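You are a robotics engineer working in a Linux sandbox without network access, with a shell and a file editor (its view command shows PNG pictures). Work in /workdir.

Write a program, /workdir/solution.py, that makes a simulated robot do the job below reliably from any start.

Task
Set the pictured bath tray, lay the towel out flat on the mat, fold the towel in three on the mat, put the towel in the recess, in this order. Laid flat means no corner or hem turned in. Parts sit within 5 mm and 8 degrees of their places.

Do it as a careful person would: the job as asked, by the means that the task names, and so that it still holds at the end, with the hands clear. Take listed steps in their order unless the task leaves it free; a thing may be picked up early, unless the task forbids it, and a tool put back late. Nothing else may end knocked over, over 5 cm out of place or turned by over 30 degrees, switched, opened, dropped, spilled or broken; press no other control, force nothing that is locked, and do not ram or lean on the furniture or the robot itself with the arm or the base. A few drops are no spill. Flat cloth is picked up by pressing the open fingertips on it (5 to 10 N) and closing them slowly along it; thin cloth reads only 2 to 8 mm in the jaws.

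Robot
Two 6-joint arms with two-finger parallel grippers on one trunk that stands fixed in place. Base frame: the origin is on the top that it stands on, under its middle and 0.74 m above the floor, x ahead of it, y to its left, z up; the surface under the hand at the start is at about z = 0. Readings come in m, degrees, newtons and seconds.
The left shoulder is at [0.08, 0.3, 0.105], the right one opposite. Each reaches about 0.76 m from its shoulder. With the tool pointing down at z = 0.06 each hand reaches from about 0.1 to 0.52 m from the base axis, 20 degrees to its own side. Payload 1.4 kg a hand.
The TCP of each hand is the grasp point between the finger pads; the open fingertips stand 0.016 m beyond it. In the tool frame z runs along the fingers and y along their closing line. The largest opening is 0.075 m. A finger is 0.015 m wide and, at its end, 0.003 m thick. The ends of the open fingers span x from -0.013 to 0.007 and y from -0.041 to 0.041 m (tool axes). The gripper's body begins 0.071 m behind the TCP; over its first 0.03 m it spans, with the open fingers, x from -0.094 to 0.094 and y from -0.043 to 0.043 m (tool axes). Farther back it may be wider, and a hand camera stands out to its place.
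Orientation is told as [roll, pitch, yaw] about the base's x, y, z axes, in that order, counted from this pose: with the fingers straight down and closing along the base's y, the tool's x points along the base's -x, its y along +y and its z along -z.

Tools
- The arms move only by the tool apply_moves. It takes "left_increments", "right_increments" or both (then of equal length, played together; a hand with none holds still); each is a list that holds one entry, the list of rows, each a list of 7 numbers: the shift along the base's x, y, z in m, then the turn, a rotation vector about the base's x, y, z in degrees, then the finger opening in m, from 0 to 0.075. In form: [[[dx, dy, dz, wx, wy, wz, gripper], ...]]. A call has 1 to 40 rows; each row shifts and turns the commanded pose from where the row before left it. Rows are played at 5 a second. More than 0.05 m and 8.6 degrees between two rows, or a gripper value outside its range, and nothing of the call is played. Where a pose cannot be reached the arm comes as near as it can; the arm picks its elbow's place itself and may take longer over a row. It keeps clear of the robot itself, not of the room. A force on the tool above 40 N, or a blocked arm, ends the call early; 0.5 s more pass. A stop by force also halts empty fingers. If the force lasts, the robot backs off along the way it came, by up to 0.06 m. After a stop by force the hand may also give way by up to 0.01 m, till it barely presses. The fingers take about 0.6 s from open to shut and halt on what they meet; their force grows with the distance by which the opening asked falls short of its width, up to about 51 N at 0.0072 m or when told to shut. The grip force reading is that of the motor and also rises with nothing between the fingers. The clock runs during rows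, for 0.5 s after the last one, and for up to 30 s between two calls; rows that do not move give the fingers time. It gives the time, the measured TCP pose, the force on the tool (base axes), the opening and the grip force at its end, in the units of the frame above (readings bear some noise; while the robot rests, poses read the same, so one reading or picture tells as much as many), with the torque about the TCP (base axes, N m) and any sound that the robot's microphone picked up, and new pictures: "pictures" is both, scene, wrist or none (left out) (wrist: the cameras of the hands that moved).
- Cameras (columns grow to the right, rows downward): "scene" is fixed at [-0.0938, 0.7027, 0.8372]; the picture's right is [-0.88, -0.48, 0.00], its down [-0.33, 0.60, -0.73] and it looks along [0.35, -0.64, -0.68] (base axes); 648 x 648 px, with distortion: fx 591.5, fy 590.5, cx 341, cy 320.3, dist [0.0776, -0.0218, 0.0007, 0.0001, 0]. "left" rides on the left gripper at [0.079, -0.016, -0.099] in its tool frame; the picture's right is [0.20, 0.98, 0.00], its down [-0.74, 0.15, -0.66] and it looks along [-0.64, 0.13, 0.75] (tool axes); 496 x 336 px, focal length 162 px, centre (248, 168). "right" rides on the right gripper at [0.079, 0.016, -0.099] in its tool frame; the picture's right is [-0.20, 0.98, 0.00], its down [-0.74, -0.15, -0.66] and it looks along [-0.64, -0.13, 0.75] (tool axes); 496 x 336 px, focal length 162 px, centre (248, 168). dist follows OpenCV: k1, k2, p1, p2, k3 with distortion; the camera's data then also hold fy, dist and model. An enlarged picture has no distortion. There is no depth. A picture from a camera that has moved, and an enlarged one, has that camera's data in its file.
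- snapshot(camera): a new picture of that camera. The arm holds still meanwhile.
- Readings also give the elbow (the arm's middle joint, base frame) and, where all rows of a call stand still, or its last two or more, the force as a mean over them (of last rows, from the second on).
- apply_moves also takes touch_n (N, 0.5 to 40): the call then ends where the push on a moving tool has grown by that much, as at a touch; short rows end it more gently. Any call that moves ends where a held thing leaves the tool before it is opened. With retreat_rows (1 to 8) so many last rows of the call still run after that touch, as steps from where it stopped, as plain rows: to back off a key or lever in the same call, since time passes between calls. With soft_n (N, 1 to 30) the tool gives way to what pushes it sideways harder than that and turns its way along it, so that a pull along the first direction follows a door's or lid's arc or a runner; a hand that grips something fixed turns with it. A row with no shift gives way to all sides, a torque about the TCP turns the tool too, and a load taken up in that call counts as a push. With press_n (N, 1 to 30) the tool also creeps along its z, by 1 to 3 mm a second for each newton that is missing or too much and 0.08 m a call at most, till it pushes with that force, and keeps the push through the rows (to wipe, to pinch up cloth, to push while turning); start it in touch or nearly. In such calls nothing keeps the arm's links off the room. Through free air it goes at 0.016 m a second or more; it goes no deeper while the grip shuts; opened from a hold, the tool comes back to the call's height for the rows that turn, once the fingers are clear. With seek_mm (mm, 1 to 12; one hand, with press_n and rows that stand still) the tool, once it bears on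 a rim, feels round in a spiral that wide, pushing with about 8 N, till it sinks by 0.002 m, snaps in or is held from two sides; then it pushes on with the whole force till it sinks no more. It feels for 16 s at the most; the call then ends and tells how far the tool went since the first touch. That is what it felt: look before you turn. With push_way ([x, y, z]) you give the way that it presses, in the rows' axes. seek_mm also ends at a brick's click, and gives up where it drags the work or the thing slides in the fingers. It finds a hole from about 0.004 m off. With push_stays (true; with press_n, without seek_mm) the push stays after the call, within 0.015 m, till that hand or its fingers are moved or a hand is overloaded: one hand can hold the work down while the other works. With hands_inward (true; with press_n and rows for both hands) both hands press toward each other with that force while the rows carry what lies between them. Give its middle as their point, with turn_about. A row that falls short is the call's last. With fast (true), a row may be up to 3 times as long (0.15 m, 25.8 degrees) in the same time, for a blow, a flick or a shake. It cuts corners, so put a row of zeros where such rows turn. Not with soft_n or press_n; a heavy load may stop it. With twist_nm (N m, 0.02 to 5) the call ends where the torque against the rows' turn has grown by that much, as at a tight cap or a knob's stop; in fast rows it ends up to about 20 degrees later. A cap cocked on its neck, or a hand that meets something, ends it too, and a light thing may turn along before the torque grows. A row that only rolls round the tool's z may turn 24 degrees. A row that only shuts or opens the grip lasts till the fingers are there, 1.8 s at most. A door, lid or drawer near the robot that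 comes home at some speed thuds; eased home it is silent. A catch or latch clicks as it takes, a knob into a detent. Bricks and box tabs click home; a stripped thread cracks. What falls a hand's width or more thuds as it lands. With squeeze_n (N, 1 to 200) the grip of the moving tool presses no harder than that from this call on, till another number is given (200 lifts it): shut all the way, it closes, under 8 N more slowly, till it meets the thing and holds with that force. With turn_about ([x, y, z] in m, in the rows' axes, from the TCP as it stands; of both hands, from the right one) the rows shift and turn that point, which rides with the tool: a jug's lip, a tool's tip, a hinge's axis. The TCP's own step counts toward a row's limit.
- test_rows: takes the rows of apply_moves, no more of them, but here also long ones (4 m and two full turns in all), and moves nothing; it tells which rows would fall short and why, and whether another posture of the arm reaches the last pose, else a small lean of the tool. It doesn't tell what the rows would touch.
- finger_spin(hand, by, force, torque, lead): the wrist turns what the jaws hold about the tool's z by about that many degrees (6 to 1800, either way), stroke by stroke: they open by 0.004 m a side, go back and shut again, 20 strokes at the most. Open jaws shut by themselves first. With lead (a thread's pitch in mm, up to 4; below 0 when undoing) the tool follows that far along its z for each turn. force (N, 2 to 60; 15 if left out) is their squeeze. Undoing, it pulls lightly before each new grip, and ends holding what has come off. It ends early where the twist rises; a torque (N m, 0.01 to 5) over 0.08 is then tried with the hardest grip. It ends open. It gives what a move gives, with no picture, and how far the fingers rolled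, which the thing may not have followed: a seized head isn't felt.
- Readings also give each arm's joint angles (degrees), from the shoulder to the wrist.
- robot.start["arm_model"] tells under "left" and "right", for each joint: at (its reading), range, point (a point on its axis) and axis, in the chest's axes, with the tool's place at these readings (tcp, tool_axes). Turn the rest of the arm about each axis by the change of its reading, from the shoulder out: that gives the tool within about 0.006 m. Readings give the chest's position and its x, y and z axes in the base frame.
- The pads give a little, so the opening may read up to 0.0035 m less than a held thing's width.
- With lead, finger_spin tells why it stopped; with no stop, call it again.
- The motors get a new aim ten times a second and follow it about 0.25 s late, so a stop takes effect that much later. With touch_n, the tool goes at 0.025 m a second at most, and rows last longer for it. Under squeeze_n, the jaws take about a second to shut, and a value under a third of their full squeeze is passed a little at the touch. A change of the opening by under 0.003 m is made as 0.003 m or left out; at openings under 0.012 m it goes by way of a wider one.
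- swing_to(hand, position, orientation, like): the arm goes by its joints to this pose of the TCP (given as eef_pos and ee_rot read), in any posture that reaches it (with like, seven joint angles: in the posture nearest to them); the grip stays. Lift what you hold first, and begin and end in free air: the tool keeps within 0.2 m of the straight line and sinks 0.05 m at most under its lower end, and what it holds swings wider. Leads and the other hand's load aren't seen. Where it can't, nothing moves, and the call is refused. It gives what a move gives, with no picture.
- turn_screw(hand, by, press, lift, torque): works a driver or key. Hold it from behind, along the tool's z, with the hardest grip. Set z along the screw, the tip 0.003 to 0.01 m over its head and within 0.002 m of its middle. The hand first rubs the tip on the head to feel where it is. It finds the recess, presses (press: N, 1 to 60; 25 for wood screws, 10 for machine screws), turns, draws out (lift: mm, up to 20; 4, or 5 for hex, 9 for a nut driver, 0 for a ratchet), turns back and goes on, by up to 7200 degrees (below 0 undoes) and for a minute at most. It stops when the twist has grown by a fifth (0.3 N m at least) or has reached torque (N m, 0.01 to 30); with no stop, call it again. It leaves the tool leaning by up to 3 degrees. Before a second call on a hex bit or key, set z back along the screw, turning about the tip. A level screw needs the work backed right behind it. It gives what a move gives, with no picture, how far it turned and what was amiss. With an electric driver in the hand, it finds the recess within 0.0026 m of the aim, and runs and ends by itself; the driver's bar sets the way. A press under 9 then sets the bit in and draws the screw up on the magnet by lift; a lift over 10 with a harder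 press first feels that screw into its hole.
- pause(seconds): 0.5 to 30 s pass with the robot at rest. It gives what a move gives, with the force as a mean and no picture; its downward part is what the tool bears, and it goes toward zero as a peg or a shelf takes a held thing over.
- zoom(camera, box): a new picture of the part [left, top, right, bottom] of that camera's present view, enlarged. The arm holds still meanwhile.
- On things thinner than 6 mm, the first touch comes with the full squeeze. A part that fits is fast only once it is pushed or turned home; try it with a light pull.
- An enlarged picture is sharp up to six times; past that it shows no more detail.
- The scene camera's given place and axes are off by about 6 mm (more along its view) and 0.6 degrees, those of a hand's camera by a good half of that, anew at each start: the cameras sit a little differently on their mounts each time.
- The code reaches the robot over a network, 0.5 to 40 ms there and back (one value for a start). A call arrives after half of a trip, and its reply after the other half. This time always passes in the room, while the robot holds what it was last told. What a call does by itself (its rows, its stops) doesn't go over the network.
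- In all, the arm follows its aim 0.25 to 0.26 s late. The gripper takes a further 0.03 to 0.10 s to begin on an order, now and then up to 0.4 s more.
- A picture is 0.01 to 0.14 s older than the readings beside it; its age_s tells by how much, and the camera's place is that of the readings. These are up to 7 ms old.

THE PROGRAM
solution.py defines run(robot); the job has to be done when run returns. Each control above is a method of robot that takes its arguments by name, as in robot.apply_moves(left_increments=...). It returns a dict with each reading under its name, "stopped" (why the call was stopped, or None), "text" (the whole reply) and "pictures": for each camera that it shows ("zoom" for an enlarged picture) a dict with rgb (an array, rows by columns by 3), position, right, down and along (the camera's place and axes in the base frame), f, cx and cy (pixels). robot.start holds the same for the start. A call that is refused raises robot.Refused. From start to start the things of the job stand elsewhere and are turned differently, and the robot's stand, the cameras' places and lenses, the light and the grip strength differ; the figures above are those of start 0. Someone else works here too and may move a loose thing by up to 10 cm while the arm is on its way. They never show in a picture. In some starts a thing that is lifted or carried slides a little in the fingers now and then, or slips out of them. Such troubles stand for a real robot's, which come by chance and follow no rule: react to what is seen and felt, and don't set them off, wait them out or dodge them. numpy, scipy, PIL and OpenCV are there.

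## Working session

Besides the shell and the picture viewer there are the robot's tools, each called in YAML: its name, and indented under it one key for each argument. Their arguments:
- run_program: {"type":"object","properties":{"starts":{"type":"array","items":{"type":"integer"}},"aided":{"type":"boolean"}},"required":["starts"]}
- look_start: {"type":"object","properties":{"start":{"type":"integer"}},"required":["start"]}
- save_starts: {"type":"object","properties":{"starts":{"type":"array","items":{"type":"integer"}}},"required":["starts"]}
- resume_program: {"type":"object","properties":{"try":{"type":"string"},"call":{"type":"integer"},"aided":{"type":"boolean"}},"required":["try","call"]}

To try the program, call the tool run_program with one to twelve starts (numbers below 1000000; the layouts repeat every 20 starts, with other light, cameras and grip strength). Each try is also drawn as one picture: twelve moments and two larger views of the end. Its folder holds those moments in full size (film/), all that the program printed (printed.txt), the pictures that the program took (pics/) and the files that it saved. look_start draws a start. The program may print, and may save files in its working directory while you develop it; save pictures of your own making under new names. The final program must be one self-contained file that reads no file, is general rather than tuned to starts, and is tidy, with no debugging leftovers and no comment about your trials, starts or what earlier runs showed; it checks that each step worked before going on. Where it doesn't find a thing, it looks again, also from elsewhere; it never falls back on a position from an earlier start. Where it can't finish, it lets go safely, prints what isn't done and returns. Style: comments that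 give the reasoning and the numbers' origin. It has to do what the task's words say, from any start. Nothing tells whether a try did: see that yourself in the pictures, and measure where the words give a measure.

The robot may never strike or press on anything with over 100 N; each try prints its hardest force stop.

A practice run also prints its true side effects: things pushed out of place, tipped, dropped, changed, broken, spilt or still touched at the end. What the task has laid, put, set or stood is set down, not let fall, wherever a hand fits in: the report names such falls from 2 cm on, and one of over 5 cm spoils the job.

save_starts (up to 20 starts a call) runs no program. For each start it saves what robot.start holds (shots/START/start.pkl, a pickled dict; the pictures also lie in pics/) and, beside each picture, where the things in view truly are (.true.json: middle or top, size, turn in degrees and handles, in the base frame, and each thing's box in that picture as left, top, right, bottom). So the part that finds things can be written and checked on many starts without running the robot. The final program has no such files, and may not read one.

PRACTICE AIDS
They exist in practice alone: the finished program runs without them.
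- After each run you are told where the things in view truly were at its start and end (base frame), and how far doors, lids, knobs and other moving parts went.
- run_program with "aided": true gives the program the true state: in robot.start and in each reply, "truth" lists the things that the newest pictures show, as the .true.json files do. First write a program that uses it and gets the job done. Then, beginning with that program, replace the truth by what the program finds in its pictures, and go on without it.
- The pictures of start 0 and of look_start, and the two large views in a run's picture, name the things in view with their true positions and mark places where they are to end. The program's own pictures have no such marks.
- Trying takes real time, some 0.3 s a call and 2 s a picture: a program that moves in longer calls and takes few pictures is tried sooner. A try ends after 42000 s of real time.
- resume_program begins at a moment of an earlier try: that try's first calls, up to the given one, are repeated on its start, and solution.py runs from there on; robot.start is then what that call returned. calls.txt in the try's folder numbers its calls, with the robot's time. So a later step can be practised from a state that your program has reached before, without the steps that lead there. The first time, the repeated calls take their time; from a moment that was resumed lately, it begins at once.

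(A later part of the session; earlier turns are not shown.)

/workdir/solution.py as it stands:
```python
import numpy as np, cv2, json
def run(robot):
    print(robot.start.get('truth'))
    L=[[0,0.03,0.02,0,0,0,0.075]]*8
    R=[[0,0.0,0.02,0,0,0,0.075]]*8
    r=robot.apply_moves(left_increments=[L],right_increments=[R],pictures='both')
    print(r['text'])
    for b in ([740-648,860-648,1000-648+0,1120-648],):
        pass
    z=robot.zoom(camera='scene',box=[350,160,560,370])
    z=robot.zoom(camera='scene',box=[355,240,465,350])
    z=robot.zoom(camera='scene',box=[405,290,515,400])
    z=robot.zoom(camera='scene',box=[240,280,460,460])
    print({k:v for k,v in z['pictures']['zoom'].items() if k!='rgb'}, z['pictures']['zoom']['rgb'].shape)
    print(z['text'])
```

run_program:
  starts: [6]
  aided: true

```text
start 6: the program ran to its end; ended at 1 s after 5 calls; force stops 0; side effects: none; picture: runs/002_start6/film.png
truly, at the start (base frame, m): bath oil bottle middle [0.28, -0.549, 0.044], turned -137.0 degrees; lotion bottle middle [0.644, -0.483, 0.044], turned -55.0 degrees; mouthwash bottle middle [0.104, -0.517, 0.044], turned 13.0 degrees; cotton bud tub middle [0.496, -0.438, 0.038], turned -152.0 degrees; tub lid middle [0.362, -0.542, 0.009], turned 125.0 degrees; soap dish middle [0.284, -0.425, 0.009], turned -72.0 degrees; soap bar middle [0.133, -0.581, 0.011], turned -14.0 degrees; towel middle [0.433, 0.442, 0.02], its own corners [[0.53, 0.502, 0.003], [0.497, 0.379, 0.003], [0.433, 0.298, 0.026], [0.422, 0.555, 0.003]], 31% lying open; mat top [0.36, 0.085, 0.0], turned -90.0 degrees; recess top [0.355, -0.186, 0.006], turned -90.0 degrees; shampoo miniature middle [0.339, -0.614, 0.039], turned -44.0 degrees;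 comb carton middle [0.284, -0.66, 0.009], turned -84.0 degrees; soap carton middle [0.22, -0.684, 0.01], turned -87.0 degrees; toothbrush carton middle [0.402, -0.702, 0.01], turned -75.0 degrees; bath tray middle [0.355, -0.235, 0.012], turned -90.0 degrees; face wipes pack middle [0.485, -0.632, 0.009], turned 0.0 degrees
truly, at the end (base frame, m): bath oil bottle middle [0.28, -0.549, 0.044], turned -137.0 degrees; lotion bottle middle [0.644, -0.483, 0.044], turned -55.0 degrees; mouthwash bottle middle [0.104, -0.517, 0.044], turned 13.0 degrees; cotton bud tub middle [0.496, -0.438, 0.038], turned -152.0 degrees; tub lid middle [0.362, -0.542, 0.009], turned 125.0 degrees; soap dish middle [0.284, -0.425, 0.009], turned -72.0 degrees; soap bar middle [0.133, -0.581, 0.011], turned -14.0 degrees; towel middle [0.433, 0.442, 0.02], its own corners [[0.53, 0.502, 0.003], [0.497, 0.379, 0.003], [0.433, 0.298, 0.026], [0.422, 0.555, 0.003]], 31% lying open; mat top [0.36, 0.085, 0.0], turned -90.0 degrees; recess top [0.355, -0.186, 0.006], turned -90.0 degrees; shampoo miniature middle [0.339, -0.614, 0.039], turned -44.0 degrees; comb carton middle [0.284, -0.66, 0.009], turned -84.0 degrees; soap carton middle [0.22, -0.684, 0.01], turned -87.0 degrees; toothbrush carton middle [0.402, -0.702, 0.01], turned -75.0 degrees; bath tray middle [0.355, -0.235, 0.012], turned -90.0 degrees; face wipes pack middle [0.485, -0.632, 0.009], turned 0.0 degrees
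 0.026], [0.53, 0.502, 0.003], [0.422, 0.555, 0.003]], 'top_z': 0.057, 'own_corners': [[0.53, 0.502, 0.003], [0.497, 0.379, 0.003], [0.433, 0.298, 0.026], [0.422, 0.555, 0.003]], 'lies_open': 0.31}, {'name': 'mat', 'top': [0.36, 0.085, 0.0], 'size': [0.37, 0.37], 'yaw': -90.0}, {'name': 'recess', 'top': [0.355, -0.186, 0.006], 'size': [0.135, 0.333], 'yaw': -90.0}, {'name': 'shampoo miniature', 'centre': [0.339, -0.614, 0.039], 'size': [0.027, 0.027, 0.078], 'yaw': -44.0, 'tilt': 0, 'foot_top_z': [0.0, 0.078]}, {'name': 'comb carton', 'centre': [0.284, -0.66, 0.009], 'size': [0.112, 0.028, 0.017], 'yaw': -84.0, 'tilt': 0, 'foot_top_z': [0.0, 0.017]}, {'name': 'soap carton', 'centre': [0.22, -0.684, 0.01], 'size': [0.058, 0.04, 0.02], 'yaw': -87.0, 'tilt': 0, 'foot_top_z': [0.0, 0.02]}, {'name': 'toothbrush carton', 'centre': [0.402, -0.702, 0.01], 'size': [0.128, 0.024, 0.02], 'yaw': -75.0, 'tilt': 0, 'foot_top_z': [0.0, 0.02]}, {'name': 'bath tray', 'centre': [0.355, -0.235, 0.012], 'size': [0.25, 0.35, 0.024], 'yaw': -90.0, 'tilt': 0, 'foot_top_z': [0.0, 0.024]}, {'name': 'face wipes pack', 'centre': [0.485, -0.632, 0.009], 'size': [0.096, 0.052, 0.018], 'yaw': 0.0, 'tilt': 0, 'foot_top_z': [0.0, 0.018]}]
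time_s: 0.9
left_eef_pos: [0.4001, 0.3484, 0.1527]
left_ee_rot: [-0.4, -1.4, 1.5]
left_ft_force: [-4.9, -0.7, -1.9]
left_ft_torque: [-0.01, -0.02, 0.01]
left_gripper_width: 0.075
left_grasp_force: 0.0
left_joint angles: [-7.6, 25.7, 0.0, 66.3, 86.6, 89.5, -6.0]
left_elbow: [0.193, 0.3178, 0.343]
left hand out of reach, approached as far as the arm can: row 2 (row 2: joint 4 at its end (1 is at the shoulder); short by 0.007 m and 0.0 degrees)
right_eef_pos: [0.2283, -0.5064, 0.1611]
right_ee_rot: [-0.9, 0.0, -0.8]
right_ft_force: [-2.2, 0.9, -2.6]
right_ft_torque: [-0.02, -0.03, -0.01]
right_gripper_width: 0.075
right_grasp_force: 0.1
right_joint angles: [-43.9, 5.2, 0.0, 91.0, 83.2, 90.6, -43.1]
right_elbow: [0.0921, -0.33, 0.368]
left joints allow a turn about the tool's z of: [110.0, -130.0]
right joints allow a turn about the tool's z of: [170.0, -70.0]
chest position: [0.0001, -0.0002, 0.1049]
chest axes: [[1.0, 0.0, 0.0], [0.0, 1.0, 0.0], [0.0, 0.0, 1.0]]
{'position': array([ 0.0807, -0.7759,  0.9218]), 'right': array([ 0.89  , -0.4559,  0.    ]), 'down': array([-0.3549, -0.6929, -0.6276]), 'along': array([ 0.2861,  0.5586, -0.7785]), 'f': 1446.5, 'cx': 297.6, 'cy': 177.9, 'age_s': 0.028} (648, 648, 3)
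2.96 times; it has an f, cx and cy of its own
```

```bash
cd /workdir; ls -R runs/002_start6 | head -40; cat runs/002_start6/calls.txt
```

```text
runs/002_start6:
calls.txt
film
film.png
pics
printed.txt
solution.py

runs/002_start6/film:
00_0s.png
01_0s.png
02_0s.png
03_1s.png
04_1s.png
05_1s.png
06_1s.png
07_1s.png
08_1s.png
09_1s.png
10_1s.png
11_1s.png

runs/002_start6/pics:
000_left.json
000_left.png
000_right.json
000_right.png
000_scene.json
000_scene.png
001_left.json
001_left.png
001_right.json
001_right.png
001_scene.json
001_scene.png
002_zoom.json
002_zoom.png
003_zoom.json
003_zoom.png
004_zoom.json
1 0.9 s apply_moves
2 1.0 s zoom
3 1.0 s zoom
4 1.1 s zoom
5 1.1 s zoom
```

View /workdir/runs/002_start6/film.png

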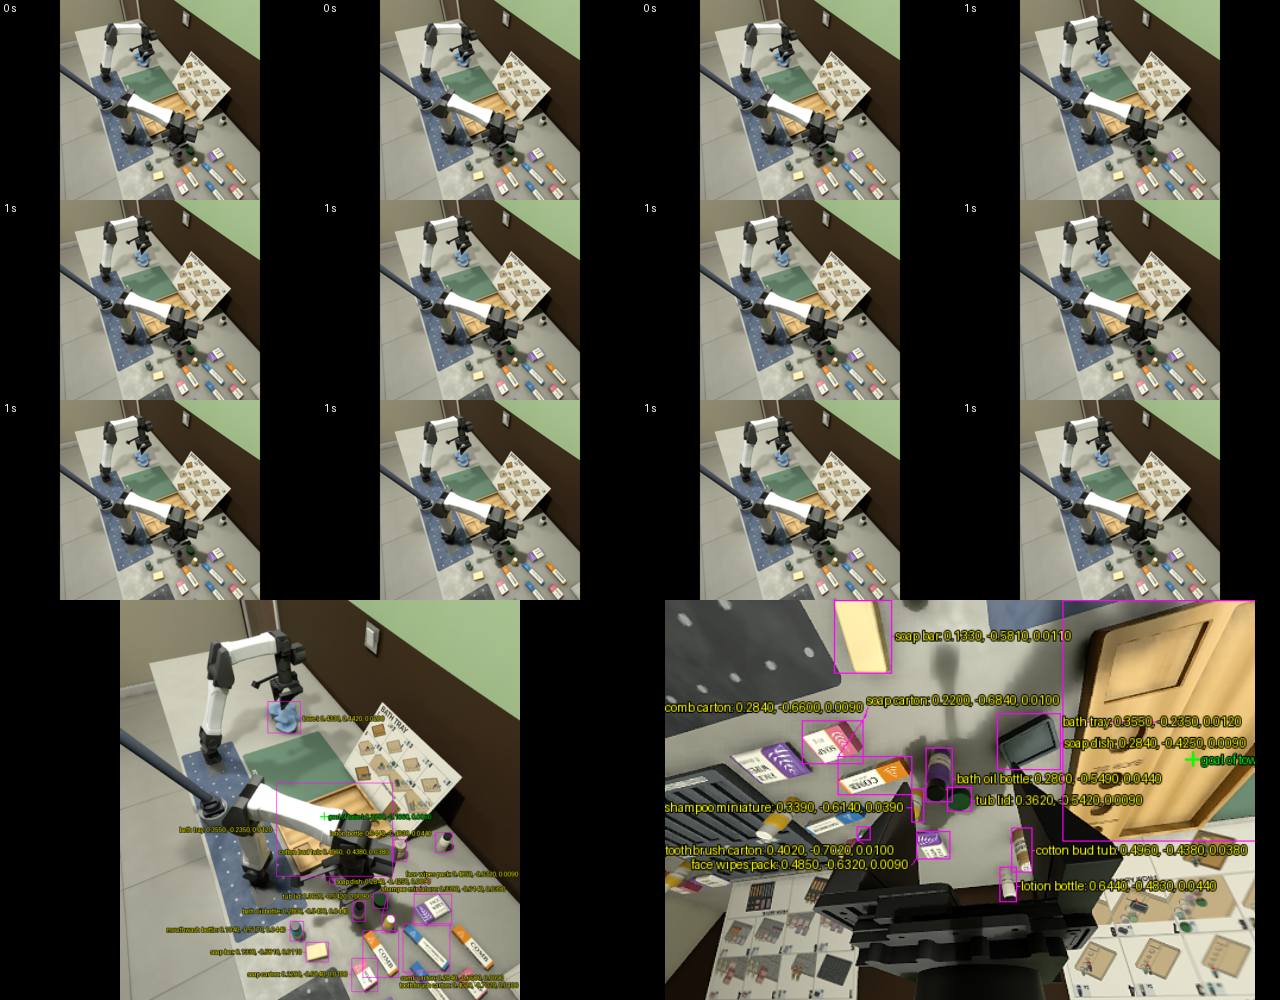

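```bash
cd /workdir; python3 -c "
import cv2,numpy as np
ims=[cv2.imread(f'runs/002_start6/pics/00{i}_zoom.png') for i in range(2,6)]
print([i.shape for i in ims])
ims=[cv2.resize(i,(648,648)) for i in ims]
cv2.imwrite('v/s.png',np.vstack([np.hstack(ims[:2]),np.hstack(ims[2:])]))
"
```

```text
[(648, 648, 3), (648, 648, 3), (648, 648, 3), (648, 648, 3)]
```

View /workdir/v/s.png

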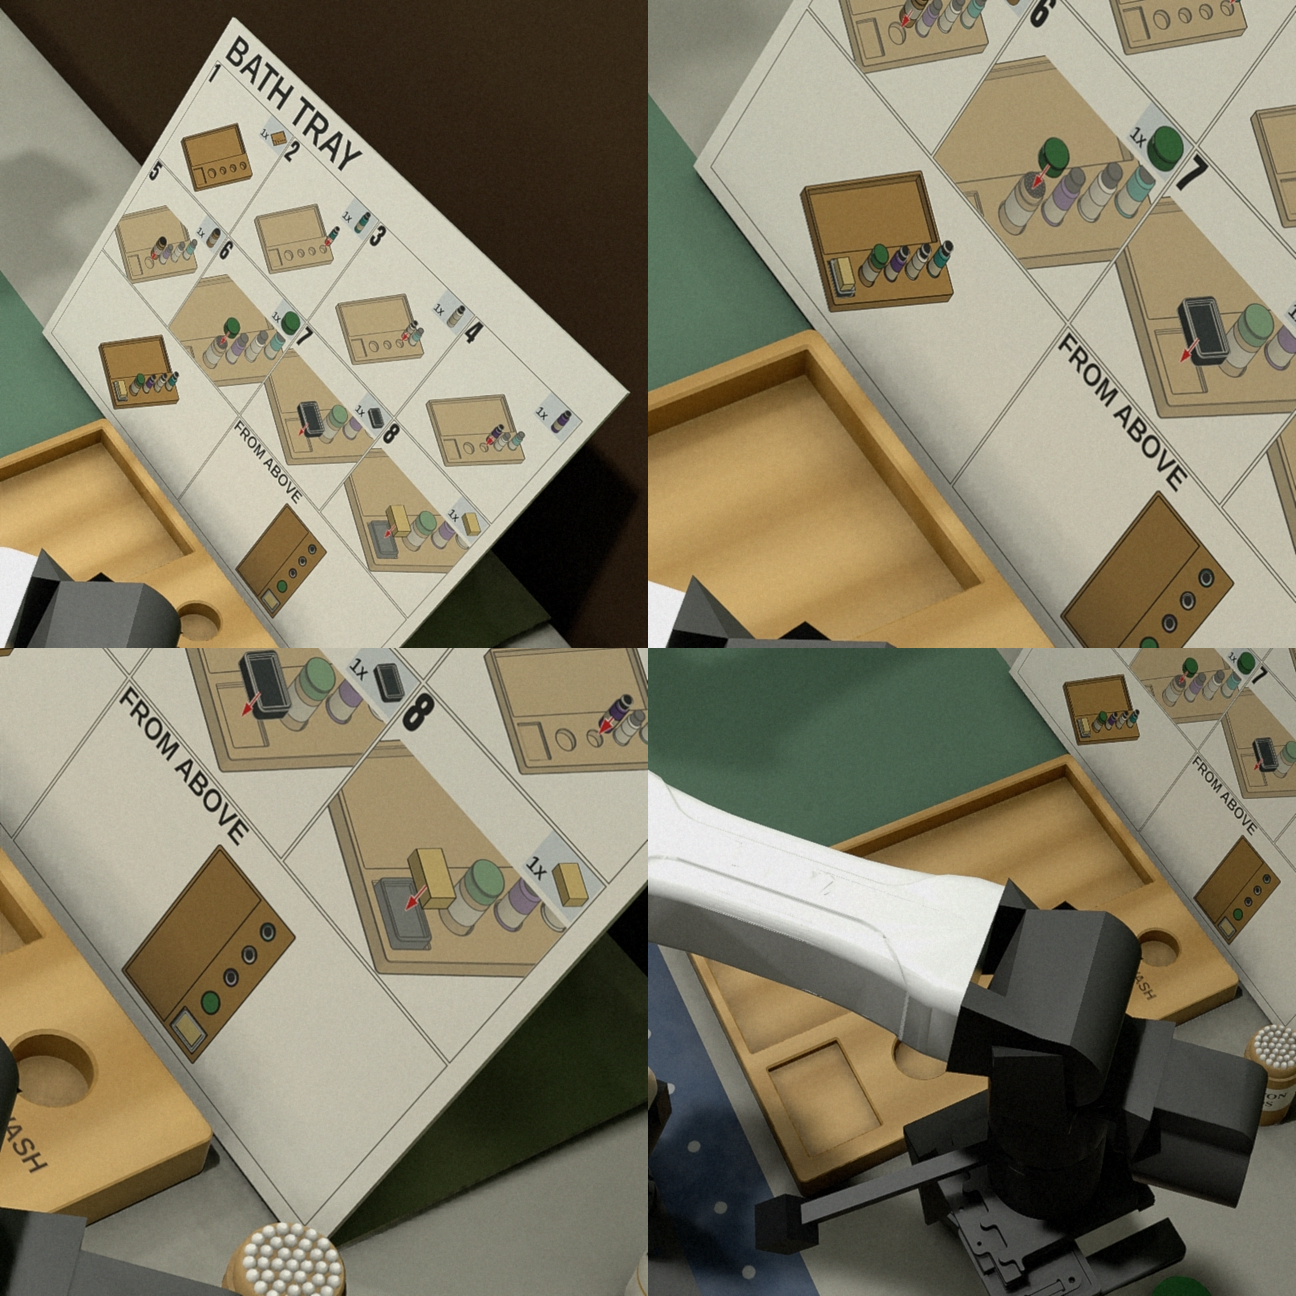

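```bash
mkdir -p /workdir/src /workdir/dev; cd /workdir; cat > dev/kin0.py <<'E'
import pickle, numpy as np
from scipy.spatial.transform import Rotation as Ro
np.set_printoptions(precision=4,suppress=True,linewidth=150)
def chain(m,q):
    R=np.eye(3);t=np.zeros(3);pts=[];ax=[]
    for i in range(7):
        a=np.array(m['axis'][i]);p=np.array(m['point'][i])
        pts.append(R@p+t);ax.append(R@a)
        if not a.any(): continue
        r=Ro.from_rotvec(a/np.linalg.norm(a)*np.radians(q[i]-m['at'][i])).as_matrix()
        t=t+R@(p-r@p);R=R@r
    return R@np.array(m['tcp'])+t, R@np.array(m['tool_axes']).T,np.array(pts),np.array(ax)
for s in (0,9):
  d=pickle.load(open(f'shots/{s}/start.pkl','rb'))
  for h in ('left','right'):
    m=d['arm_model'][h]
    p,R,pts,ax=chain(m,[0,0,0,90,0,90,0])
    print(h,p);print(R);print(np.hstack([pts,ax]))
E
python3 dev/kin0.py
```

```text
left [0.5653 0.3    0.2801]
[[ 0.0001  0.      1.    ]
 [ 0.      1.      0.    ]
 [-1.      0.      0.0002]]
[[ 0.06    0.3    -0.0409  0.      0.     -1.    ]
 [ 0.08    0.3    -0.     -0.      1.      0.    ]
 [ 0.08    0.3    -0.      0.      0.      0.    ]
 [ 0.08    0.3     0.264  -0.      1.      0.    ]
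 [ 0.325   0.3     0.3241 -0.      1.      0.    ]
 [ 0.399   0.3     0.3636 -0.0002 -0.      1.    ]
 [ 0.4343  0.3     0.3242 -1.     -0.     -0.0002]]
right [ 0.5653 -0.3001  0.28  ]
[[ 0.0001  0.0001  1.    ]
 [-0.0001  1.     -0.0002]
 [-1.     -0.0001  0.    ]]
[[ 0.06   -0.3    -0.0409  0.      0.      1.    ]
 [ 0.08   -0.3     0.      0.0001  1.      0.    ]
 [ 0.08   -0.3     0.      0.      0.      0.    ]
 [ 0.08   -0.2999  0.264   0.0001  1.     -0.    ]
 [ 0.325  -0.3     0.324   0.0001  1.     -0.    ]
 [ 0.399  -0.3     0.3635  0.     -0.0001 -1.    ]
 [ 0.4343 -0.3     0.324   1.     -0.0002  0.    ]]
left [0.5653 0.3    0.28  ]
[[-0.0001  0.0001  1.    ]
 [ 0.0001  1.     -0.0001]
 [-1.      0.0001 -0.    ]]
[[ 0.06    0.3    -0.0409  0.      0.     -1.    ]
 [ 0.08    0.3    -0.      0.      1.      0.    ]
 [ 0.08    0.3    -0.      0.      0.      0.    ]
 [ 0.08    0.3     0.264   0.      1.     -0.    ]
 [ 0.325   0.2999  0.324   0.      1.      0.    ]
 [ 0.399   0.2999  0.3634  0.     -0.      1.    ]
 [ 0.4343  0.2999  0.3239 -1.      0.0001  0.    ]]
right [ 0.5653 -0.3     0.2801]
[[-0.0001  0.0001  1.    ]
 [-0.0001  1.     -0.0001]
 [-1.     -0.0001 -0.0001]]
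[[ 0.06   -0.3    -0.0409  0.      0.      1.    ]
 [ 0.08   -0.3     0.      0.      1.      0.    ]
 [ 0.08   -0.3     0.      0.      0.      0.    ]
 [ 0.08   -0.3     0.264   0.      1.      0.    ]
 [ 0.325  -0.2999  0.324   0.      1.      0.    ]
 [ 0.3991 -0.3     0.3635 -0.0001  0.     -1.    ]
 [ 0.4343 -0.3001  0.324   1.     -0.0001 -0.0001]]
```

```bash
cd /workdir; cat > dev/core0.py <<'E'
import numpy as np, cv2, pickle, time
from scipy.spatial.transform import Rotation as Ro
np.set_printoptions(precision=4,suppress=True,linewidth=150)
R0=np.diag([-1.,1,-1])
def rotv(v): return cv2.Rodrigues(np.asarray(v,float))[0]
def logv(R): return Ro.from_matrix(R).as_rotvec()
def rpy(r): return Ro.from_euler('xyz',r,degrees=True).as_matrix()@R0
def tool(yaw=0,tilt=0,az=None):
    """yaw about vertical, fingers tilted by tilt towards azimuth az"""
    if az is None: az=yaw
    a=np.radians(az)
    return rotv(np.radians(tilt)*np.array([np.sin(a),-np.cos(a),0]))@rotv([0,0,np.radians(yaw)])@R0
class Kin:
    def __init__(s,m,chest):
        k=[i for i in range(7) if any(m['axis'][i])]
        s.k=k
        s.ax=np.array(m['axis'])[k]; s.ax/=np.linalg.norm(s.ax,axis=1)[:,None]
        s.pt=np.array(m['point'])[k]+chest
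        s.at=np.radians(np.array(m['at'])[k]); s.rng=np.radians(np.array(m['range'])[k])
        s.tcp=np.array(m['tcp'])+chest
        u,_,v=np.linalg.svd(np.array(m['tool_axes']).T); s.R=u@v
    def fk(s,q,full=False):
        R=np.eye(3);t=np.zeros(3);P=np.empty((6,3));A=np.empty((6,3))
        for i in range(6):
            P[i]=R@s.pt[i]+t;A[i]=R@s.ax[i]
            r=rotv(s.ax[i]*(q[i]-s.at[i]))
            t=P[i]-R@r@s.pt[i];R=R@r
        p=R@s.tcp+t
        return (p,R@s.R,P,A) if full else (p,R@s.R)
    def ik(s,p,R,q,margin=2):
        q=np.array(q,float);m=np.radians(margin)
        for it in range(40):
            pp,RR,P,A=s.fk(q,True)
            e=np.r_[p-pp,0.3*cv2.Rodrigues(R@RR.T)[0].ravel()]
            if np.abs(e).max()<1e-4: return q
            J=np.vstack([np.cross(A,pp-P).T,0.3*A.T])
            d=np.linalg.solve(J.T@J+1e-5*np.eye(6),J.T@e)
            d*=min(1,0.5/np.abs(d).max())
            qn=np.clip(q+d,s.rng[:,0]+m,s.rng[:,1]-m)
            if np.abs(qn-q).max()<1e-5: break
            q=qn
        return None
    def seed(s,p):
        b=s.pt[0];a=np.arctan2(p[1]-b[1],p[0]-b[0])*np.sign(s.ax[0][2])
        return np.array([a,.4,1.4,1.2,np.pi/2,0])
class Bot:
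    def __init__(s,robot):
        s.r=robot;s.last=robot.start;s.log=[]
        am=START_MODEL if 'arm_model' not in robot.start else robot.start['arm_model']
        s.kin={h:Kin(am[h],np.array([0,0,0.105])) for h in('left','right')}
        s.cmd={h:s.pose(h) for h in s.kin}
        s.grip={h:0.075 for h in s.kin}
    def pose(s,h): return np.array(s.last[h+'_eef_pos']),rpy(s.last[h+'_ee_rot'])
    def q(s,h): return np.radians(np.array(s.last[h+'_joint angles']))[s.kin[h].k]
    def rows(s,h,path):
        p,R=s.cmd[h];out=[]
        for pp,RR in path:
            out.append([*map(float,pp-p),*map(float,np.degrees(logv(RR@R.T))),float(s.grip[h])]);p,R=pp,RR
        return out
    def line(s,h,p,R,step=0.03,turn=7):
        p0,Q=s.cmd[h];w=logv(R@Q.T)
        n=int(max(1,np.ceil(np.linalg.norm(p-p0)/step),np.ceil(np.degrees(np.linalg.norm(w))/turn)))
        return [(p0+(p-p0)*k/n,rotv(w*k/n)@Q) for k in range(1,n+1)]
    def jline(s,h,q1,step=0.035,turn=7):
        K=s.kin[h];q0=K.ik(*s.cmd[h],s.q(h),0)
        if q0 is None:q0=s.q(h)
        n=1
        while True:
            path=[K.fk(q0+(q1-q0)*k/n) for k in range(1,n+1)]
            r=np.array(s.rows(h,path))
            if np.linalg.norm(r[:,:3],axis=1).max()<step and np.linalg.norm(r[:,3:6],axis=1).max()<turn: return path
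            n+=1
    def play(s,paths,hold=0,**kw):
        n=max(len(p) for p in paths.values())+hold
        paths={h:list(p)+[p[-1]]*(n-len(p)) for h,p in paths.items()}
        for i in range(0,n,40):
            a={h+'_increments':[s.rows(h,p[i:i+40])] for h,p in paths.items()}
            k=dict(kw)
            if i+40<n:k.pop('pictures',None)
            s.last=s.r.apply_moves(**a,**k)
            for h,p in paths.items(): s.cmd[h]=p[i:i+40][-1]
            s.log.append(dict({k:v for k,v in s.last.items() if k not in('pictures',)},cmd=dict(s.cmd),pics={c:{k:v for k,v in p.items() if k!='rgb'} for c,p in s.last.get('pictures',{}).items()}))
            extra=[l for l in s.last['text'].split('\n') if not l.startswith(('time_s','left_','right_','chest','left joints allow','right joints allow'))]
            if extra or s.last['stopped']: print('  !!',s.last['stopped'],extra)
        return s.last
    def goto(s,h,p,R,**kw):
        p=np.array(p,float);K=s.kin[h];q=K.ik(p,R,K.seed(p))
        if q is None: print('no ik',h,p);return None
        return s.play({h:s.jline(h,q)},**kw)
    def err(s,h):
        p,R=s.pose(h);return (p-s.cmd[h][0])*1000,np.degrees(logv(R@s.cmd[h][1].T))
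    def save(s): pickle.dump(s.log,open('log.pkl','wb'))
E
cat > dev/reach.py <<'E'
import sys;sys.path.insert(0,'dev')
from core0 import *
d=pickle.load(open('shots/0/start.pkl','rb'))
K=Kin(d['arm_model']['right'],np.array([0,0,.105]))
print('min tilt (outward) vs r (cols) and z (rows), roll 0')
rs=np.arange(0.1,0.76,0.05)
print('     ',' '.join(f'{r:7.2f}' for r in rs))
for z in [0.0,0.03,0.06,0.1,0.14,0.18,0.22,0.26,0.3,0.35,0.4,0.5]:
    row=[]
    for r in rs:
        p=np.array([0.06+r,-0.3,z]);ok=[t for t in range(-40,121,5) if K.ik(p,tool(0,t),K.seed(p)) is not None]
        row.append(f'{ok[0]:3d}/{ok[-1]:3d}' if ok else '   -   ')
    print(f'{z:5.2f}',' '.join(row))
E
time python3 dev/reach.py
```

```text
min tilt (outward) vs r (cols) and z (rows), roll 0
         0.10    0.15    0.20    0.25    0.30    0.35    0.40    0.45    0.50    0.55    0.60    0.65    0.70    0.75
 0.00 -40/ 35 -40/ 45 -40/ 45 -35/ 50 -30/ 60 -20/ 75 -10/ 75   0/ 80  10/ 85  20/ 90  30/ 95  45/105  55/115  75/110
 0.03 -40/ 40 -40/ 50 -40/ 55 -30/ 60 -25/ 65 -15/ 80 -10/ 80   0/ 85  10/ 90  25/ 90  35/100  45/105  60/115  75/115
 0.06 -40/ 40 -40/ 50 -30/ 65 -25/ 65 -20/ 70 -10/ 85  -5/ 85   5/ 90  15/ 90  25/ 95  35/100  45/105  60/120  75/120
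 0.10 -25/ 45 -25/ 55 -20/ 70 -15/ 75 -10/ 80  -5/ 90   0/ 90  10/ 95  20/ 95  30/100  40/105  50/110  65/120  80/120
 0.14   0/ 55  -5/ 60  -5/ 75  -5/ 85   0/ 85   5/ 95  10/ 95  15/100  25/100  35/105  45/110  55/115  65/120  80/120
 0.18  20/ 60  10/ 70   5/ 80   5/ 95   5/ 95  10/105  15/105  20/105  30/105  40/110  50/110  60/120  70/120  85/120
 0.22  35/ 70  25/ 75  15/ 85  15/105  15/105  20/110  20/110  25/110  35/110  45/115  55/115  65/120  75/120  90/120
 0.26  45/ 75  35/ 85  25/ 95  25/110  25/115  25/115  30/115  35/115  40/115  50/120  60/120  70/120  80/120 100/120
 0.30  50/ 85  40/ 90  35/105  35/120  30/120  35/120  35/120  40/120  50/120  55/120  65/120  75/120  85/120 110/120
 0.35  60/ 95  50/105  45/120  45/120  45/120  45/120  45/120  50/120  60/120  65/120  75/120  85/120  95/120    -   
 0.40  70/110  60/120  55/120  55/120  55/120  55/120  55/120  60/120  70/120  75/120  85/120  95/120 105/120    -   
 0.50  85/120  80/120  75/120  75/120  75/120  75/120  80/120  85/120  90/120  95/120 105/120 115/120    -       -   
real	0m22.043s
user	0m21.979s
sys	0m0.094s
```

```bash
cd /workdir; cat > dev/e1.py <<'E'
def proj(c,P):
    d=np.asarray(P)-c['position'];x=d@c['right']/(d@c['along']);y=d@c['down']/(d@c['along'])
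    return c['cx']+c['f']*x,c['cy']+c['f']*y
def run(robot):
    B=Bot(robot);sc=robot.start['pictures']['scene']
    def zs(P,half):
        u,v=proj(sc,P);u=np.clip(u,half,648-half);v=np.clip(v,half,648-half)
        return robot.zoom(camera='scene',box=[int(u-half),int(v-half),int(u+half),int(v+half)])
    # does sag accumulate?
    for i in range(3):
        B.play({'right':[B.cmd['right']]*3}); print('hold',B.err('right'))
    B.goto('left',[0.15,0.6,0.15],tool(70,10),hold=2);print(B.err('left'))
    B.goto('right',[0.10,-0.6,0.16],tool(-80,10),hold=2,pictures='both');print(B.err('right'))
    zs([0.355,-0.235,0.01],110);zs([0.45,-0.31,0.01],54);zs([0.27,-0.31,0.01],54);zs([0.42,-0.48,0.03],54);zs([0.26,-0.48,0.03],54)
    zs([0.36,0.085,0],170)
    rng=np.random.default_rng(0)
    for p,yaw,t in [([0.45,-0.31,0.13],0,10),([0.35,-0.31,0.13],0,0),([0.25,-0.31,0.13],0,0),([0.35,-0.2,0.13],0,0),([0.35,-0.2,0.13],60,0),([0.35,-0.2,0.13],-60,0),([0.35,-0.2,0.13],100,0),([0.35,-0.2,0.13],-80,0),
        ([0.4,-0.3,0.2],0,25),([0.3,-0.3,0.2],0,25),([0.45,-0.3,0.12],0,40),([0.38,-0.3,0.12],0,40),([0.35,-0.31,0.06],0,0),([0.25,-0.31,0.06],0,0),([0.45,-0.31,0.06],0,0),([0.25,-0.31,0.06],90,0),([0.25,-0.31,0.13],-90,0),([0.35,-0.31,0.13],0,0),
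        ([0.3,-0.1,0.13],40,0),([0.3,0.0,0.13],50,10),([0.35,0.1,0.13],50,25),([0.35,-0.31,0.13],0,0)]:
        B.goto('right',p,tool(yaw,t),hold=2,pictures='wrist');print(p,yaw,t,*B.err('right'),B.last['right_ft_force'])
    zs([0.35,-0.31,0.2],90)
    B.goto('right',[0.35,-0.31,0.13],tool(90,0),hold=2);zs([0.35,-0.31,0.2],90)
    B.goto('right',[0.35,-0.31,0.13],tool(-70,0),hold=2);zs([0.35,-0.31,0.2],90)
    B.save()
E
cat dev/core0.py dev/e1.py > solution.py
```

```text
(no output)
```

run_program:
  starts: [16]
  aided: true

```text
start 16: the program ran to its end; ended at 87 s after 38 calls; force stops 0; side effects: none; picture: runs/003_start16/film.png
truly, at the start (base frame, m): bath oil bottle middle [0.437, -0.4, 0.044], turned 16.0 degrees; lotion bottle middle [0.405, -0.538, 0.044], turned -19.0 degrees; mouthwash bottle middle [0.57, -0.475, 0.044], turned 57.0 degrees; cotton bud tub middle [0.272, -0.505, 0.038], turned 87.0 degrees; tub lid middle [0.224, -0.601, 0.009], turned -174.0 degrees; soap dish middle [0.327, -0.43, 0.009], turned 2.0 degrees; soap bar middle [0.214, -0.44, 0.011], turned -82.0 degrees; towel middle [0.365, 0.42, 0.019], its own corners [[0.461, 0.48, 0.004], [0.445, 0.339, 0.003], [0.285, 0.313, 0.003], [0.327, 0.552, 0.003]], 37% lying open; mat top [0.36, 0.085, 0.0], turned -90.0 degrees; recess top [0.355, -0.186, 0.006], turned -90.0 degrees; soap carton middle [0.22, -0.684, 0.01], turned -87.0 degrees; comb carton middle [0.284, -0.66, 0.009], turned -84.0 degrees; shampoo miniature middle [0.339, -0.614, 0.039], turned -44.0 degrees; face wipes pack middle [0.23, -0.8, 0.009], turned -90.0 degrees; toothbrush carton middle [0.402, -0.702, 0.01], turned -75.0 degrees; toothbrush carton middle [0.358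, -0.785, 0.01], turned -80.0 degrees
truly, at the end (base frame, m): bath oil bottle middle [0.437, -0.4, 0.044], turned 16.0 degrees; lotion bottle middle [0.405, -0.538, 0.044], turned -19.0 degrees; mouthwash bottle middle [0.57, -0.475, 0.044], turned 57.0 degrees; cotton bud tub middle [0.272, -0.505, 0.038], turned 87.0 degrees; tub lid middle [0.224, -0.601, 0.009], turned -174.0 degrees; soap dish middle [0.327, -0.43, 0.009], turned 2.0 degrees; soap bar middle [0.214, -0.44, 0.011], turned -82.0 degrees; towel middle [0.365, 0.42, 0.019], its own corners [[0.461, 0.48, 0.004], [0.445, 0.339, 0.003], [0.285, 0.313, 0.003], [0.327, 0.552, 0.003]], 37% lying open; mat top [0.36, 0.085, 0.0], turned -90.0 degrees; recess top [0.355, -0.186, 0.006], turned -90.0 degrees; bath tray middle [0.355, -0.235, 0.012], turned -90.0 degrees; bath tray leaflet middle [0.635, -0.2, 0.133], turned -90.0 degrees; shampoo miniature middle [0.339, -0.614, 0.039], turned -44.0 degrees; face wipes pack middle [0.485, -0.632, 0.009], turned 0.0 degrees; comb carton middle [0.284, -0.66, 0.009], turned -84.0 degrees; soap carton middle [0.22, -0.684, 0.01], turned -87.0 degrees
hold (array([-0.2, -0.1,  0. ]), array([ 0. ,  0. , -0.1]))
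hold (array([-0.2, -0.1,  0. ]), array([ 0. ,  0. , -0.1]))
hold (array([-0.2, -0.1,  0. ]), array([ 0. ,  0. , -0.1]))
(array([-1.8   ,  1.9001, -2.2999]), array([-0.8091,  0.7078,  0.766 ]))
(array([-1.4   ,  3.0998, -0.0997]), array([-0.2245,  0.6593,  0.9778]))
[0.45, -0.31, 0.13] 0 10 [-7.9858  0.0001  2.114 ] [0.2939 0.4016 0.5511] [-5.3, 0.9, -2.0]
[0.35, -0.31, 0.13] 0 0 [ 4.6043  0.9982 -2.2973] [ 0.4002 -0.0986  0.3003] [3.0, 0.2, 1.2]
[0.25, -0.31, 0.13] 0 0 [2.4132 2.7983 0.3031] [ 0.3998 -0.1006 -0.1997] [2.3, 1.5, 1.3]
[0.35, -0.2, 0.13] 0 0 [-3.101  -0.821  -0.2181] [0.595  0.0154 0.3007] [-3.6, -0.6, -3.0]
[0.35, -0.2, 0.13] 60 0 [ 1.9998  0.7011 -1.4994] [ 0.5627  0.3648 -0.9983] [1.8, 0.1, 0.6]
[0.35, -0.2, 0.13] -60 0 [ 0.801   2.8005 -1.4986] [0.3848 0.923  1.0039] [3.3, 1.2, 1.1]
[0.35, -0.2, 0.13] 100 0 [ 0.0019  0.3002 -2.198 ] [ 0.1654  0.8382 -1.1974] [1.5, 0.1, 0.8]
[0.35, -0.2, 0.13] -80 0 [ 0.5     3.4    -1.5001] [0.3443 0.8783 1.2035] [3.9, 0.1, 1.1]
[0.4, -0.3, 0.2] 0 25 [ -4.4993   3.6    -10.0994] [ 0.4669  2.5984 -0.1989] [-0.5, 1.6, -1.3]
[0.3, -0.3, 0.2] 0 25 [4.4001 2.9    3.9001] [ 0.4485 -0.8013 -0.1855] [0.4, 0.0, 1.7]
[0.45, -0.3, 0.12] 0 40 [0.3062 2.7    7.2048] [ 0.5337 -0.3024 -0.0486] [-0.1, 0.1, 1.6]
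[0.38, -0.3, 0.12] 0 40 [6.7137 2.4    3.9048] [ 0.4527 -0.9017 -0.1107] [3.0, 1.2, 1.2]
[0.35, -0.31, 0.06] 0 0 [-2.4999  3.     -0.5   ] [ 0.2    -0.1     0.0002] [-2.9, 0.5, -1.9]
[0.25, -0.31, 0.06] 0 0 [3.1649 1.7948 1.5834] [ 0.2002  0.2001 -0.1004] [1.9, 1.7, 0.7]
[0.45, -0.31, 0.06] 0 0 [-1.9998 -2.6     1.9001] [ 0.2005 -0.2996  0.2005] [-5.8, -0.6, -1.7]
[0.25, -0.31, 0.06] 90 0 [0.9    0.5    1.5001] [ 0.2044  0.4983 -0.9991] [2.2, -1.0, 0.9]
[0.25, -0.31, 0.13] -90 0 [-2.0205  1.6567 -5.5893] [0.3965 0.808  1.2023] [-0.1, 0.8, -2.5]
[0.35, -0.31, 0.13] 0 0 [-5.0957 -0.3018 -0.2973] [ 0.2039  0.4987 -0.9009] [-3.0, -0.3, -2.1]
[0.3, -0.1, 0.13] 40 0 [-2.0962 -0.0969  0.2001] [0.7283 0.2226 0.4018] [-3.6, -2.5, -2.9]
[0.3, 0.0, 0.13] 50 10 [-4.2955 -4.0949  1.708 ] [-0.084   0.8384  0.7011] [-2.4, -3.9, -2.3]
[0.35, 0.1, 0.13] 50 25 [-2.3993 -4.799   5.3007] [-0.0924  0.6691  0.4093] [-3.8, -5.8, -3.2]
[0.35, -0.31, 0.13] 0 0 [ 5.5043 -0.1018 -2.1973] [-0.8     0.0038 -0.5   ] [3.5, -0.1, 1.4]
```

```bash
cd /workdir; ls runs; cat runs/*_start16/printed.txt; ls runs/*_start16/ runs/*_start16/pics | tr '\n' ' '
```

```text
002_start6
003_start16
hold (array([-0.2, -0.1,  0. ]), array([ 0. ,  0. , -0.1]))
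hold (array([-0.2, -0.1,  0. ]), array([ 0. ,  0. , -0.1]))
hold (array([-0.2, -0.1,  0. ]), array([ 0. ,  0. , -0.1]))
(array([-1.8   ,  1.9001, -2.2999]), array([-0.8091,  0.7078,  0.766 ]))
(array([-1.4   ,  3.0998, -0.0997]), array([-0.2245,  0.6593,  0.9778]))
[0.45, -0.31, 0.13] 0 10 [-7.9858  0.0001  2.114 ] [0.2939 0.4016 0.5511] [-5.3, 0.9, -2.0]
[0.35, -0.31, 0.13] 0 0 [ 4.6043  0.9982 -2.2973] [ 0.4002 -0.0986  0.3003] [3.0, 0.2, 1.2]
[0.25, -0.31, 0.13] 0 0 [2.4132 2.7983 0.3031] [ 0.3998 -0.1006 -0.1997] [2.3, 1.5, 1.3]
[0.35, -0.2, 0.13] 0 0 [-3.101  -0.821  -0.2181] [0.595  0.0154 0.3007] [-3.6, -0.6, -3.0]
[0.35, -0.2, 0.13] 60 0 [ 1.9998  0.7011 -1.4994] [ 0.5627  0.3648 -0.9983] [1.8, 0.1, 0.6]
[0.35, -0.2, 0.13] -60 0 [ 0.801   2.8005 -1.4986] [0.3848 0.923  1.0039] [3.3, 1.2, 1.1]
[0.35, -0.2, 0.13] 100 0 [ 0.0019  0.3002 -2.198 ] [ 0.1654  0.8382 -1.1974] [1.5, 0.1, 0.8]
[0.35, -0.2, 0.13] -80 0 [ 0.5     3.4    -1.5001] [0.3443 0.8783 1.2035] [3.9, 0.1, 1.1]
[0.4, -0.3, 0.2] 0 25 [ -4.4993   3.6    -10.0994] [ 0.4669  2.5984 -0.1989] [-0.5, 1.6, -1.3]
[0.3, -0.3, 0.2] 0 25 [4.4001 2.9    3.9001] [ 0.4485 -0.8013 -0.1855] [0.4, 0.0, 1.7]
[0.45, -0.3, 0.12] 0 40 [0.3062 2.7    7.2048] [ 0.5337 -0.3024 -0.0486] [-0.1, 0.1, 1.6]
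[0.38, -0.3, 0.12] 0 40 [6.7137 2.4    3.9048] [ 0.4527 -0.9017 -0.1107] [3.0, 1.2, 1.2]
[0.35, -0.31, 0.06] 0 0 [-2.4999  3.     -0.5   ] [ 0.2    -0.1     0.0002] [-2.9, 0.5, -1.9]
[0.25, -0.31, 0.06] 0 0 [3.1649 1.7948 1.5834] [ 0.2002  0.2001 -0.1004] [1.9, 1.7, 0.7]
[0.45, -0.31, 0.06] 0 0 [-1.9998 -2.6     1.9001] [ 0.2005 -0.2996  0.2005] [-5.8, -0.6, -1.7]
[0.25, -0.31, 0.06] 90 0 [0.9    0.5    1.5001] [ 0.2044  0.4983 -0.9991] [2.2, -1.0, 0.9]
[0.25, -0.31, 0.13] -90 0 [-2.0205  1.6567 -5.5893] [0.3965 0.808  1.2023] [-0.1, 0.8, -2.5]
[0.35, -0.31, 0.13] 0 0 [-5.0957 -0.3018 -0.2973] [ 0.2039  0.4987 -0.9009] [-3.0, -0.3, -2.1]
[0.3, -0.1, 0.13] 40 0 [-2.0962 -0.0969  0.2001] [0.7283 0.2226 0.4018] [-3.6, -2.5, -2.9]
[0.3, 0.0, 0.13] 50 10 [-4.2955 -4.0949  1.708 ] [-0.084   0.8384  0.7011] [-2.4, -3.9, -2.3]
[0.35, 0.1, 0.13] 50 25 [-2.3993 -4.799   5.3007] [-0.0924  0.6691  0.4093] [-3.8, -5.8, -3.2]
[0.35, -0.31, 0.13] 0 0 [ 5.5043 -0.1018 -2.1973] [-0.8     0.0038 -0.5   ] [3.5, -0.1, 1.4]
runs/003_start16/: calls.txt film film.png log.pkl pics printed.txt solution.py  runs/003_start16/pics: 000_left.json 000_left.png 000_right.json 000_right.png 000_scene.json 000_scene.png 006_right.json 006_right.png 006_scene.json 006_scene.png 007_zoom.json 007_zoom.png 008_zoom.json 008_zoom.png 009_zoom.json 009_zoom.png 010_zoom.json 010_zoom.png 011_zoom.json 011_zoom.png 012_zoom.json 012_zoom.png 013_right.json 013_right.png 014_right.json 014_right.png 016_right.json 016_right.png 017_right.json 017_right.png 018_right.json 018_right.png 020_right.json 020_right.png 021_right.json 021_right.png 023_right.json 023_right.png 025_right.json 025_right.png 026_right.json 026_right.png 028_right.json 028_right.png 029_right.json 029_right.png 030_right.json 030_right.png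 032_right.json 032_right.png 033_right.json 033_right.png 034_right.json 034_right.png 036_right.json 036_right.png 038_right.json 038_right.png 039_right.json 039_right.png 041_right.json 041_right.png 042_right.json 042_right.png 043_right.json 043_right.png 045_zoom.json 045_zoom.png 047_zoom.json 047_zoom.png 050_zoom.json 050_zoom.png 
```

```bash
cd /workdir; ls -la --time-style=full-iso runs/003_start16 | head; cat > dev/mont.py <<'E'
import sys,cv2,numpy as np
# usage: mont.py out cols width files...
out,cols,w=sys.argv[1],int(sys.argv[2]),int(sys.argv[3]);ims=[]
for f in sys.argv[4:]:
    i=cv2.imread(f);i=cv2.resize(i,(w,int(i.shape[0]*w/i.shape[1])),interpolation=cv2.INTER_AREA if w<i.shape[1] else cv2.INTER_CUBIC)
    t=f.split('/')[-1][:-4]
    cv2.putText(i,t,(3,13),0,.45,(0,0,0),3);cv2.putText(i,t,(3,13),0,.45,(0,255,255),1);ims.append(i)
rows=[]
for k in range(0,len(ims),cols):
    r=ims[k:k+cols];h=max(i.shape[0] for i in r);c=np.zeros((h,w*cols,3),np.uint8)
    for j,i in enumerate(r):c[:i.shape[0],j*w:j*w+w]=i
    rows.append(c)
cv2.imwrite(out,np.vstack(rows))
E
cd runs/003_start16/pics; python3 /workdir/dev/mont.py /workdir/v/s.png 3 648 00[7-9]_zoom.png 01[0-1]_zoom.png 045_zoom.png
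```

```text
total 1300
drwxr-xr-x 4 agent agent    4096 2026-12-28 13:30:22.484509273 +0000 .
drwxr-xr-x 4 agent agent    4096 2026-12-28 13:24:29.740496380 +0000 ..
-rw-r--r-- 1 agent agent     760 1970-01-01 00:00:00.000000000 +0000 calls.txt
drwxr-xr-x 2 agent agent    4096 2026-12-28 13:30:22.476509272 +0000 film
-rw-r--r-- 1 agent agent 1155165 1970-01-01 00:00:00.000000000 +0000 film.png
-rw-r--r-- 1 agent agent  137089 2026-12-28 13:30:11.522081937 +0000 log.pkl
drwxr-xr-x 2 agent agent    4096 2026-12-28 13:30:11.503889698 +0000 pics
-rw-r--r-- 1 agent agent    2346 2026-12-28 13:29:46.128507944 +0000 printed.txt
-rw-r--r-- 1 agent agent    6395 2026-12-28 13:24:29.746835989 +0000 solution.py
```

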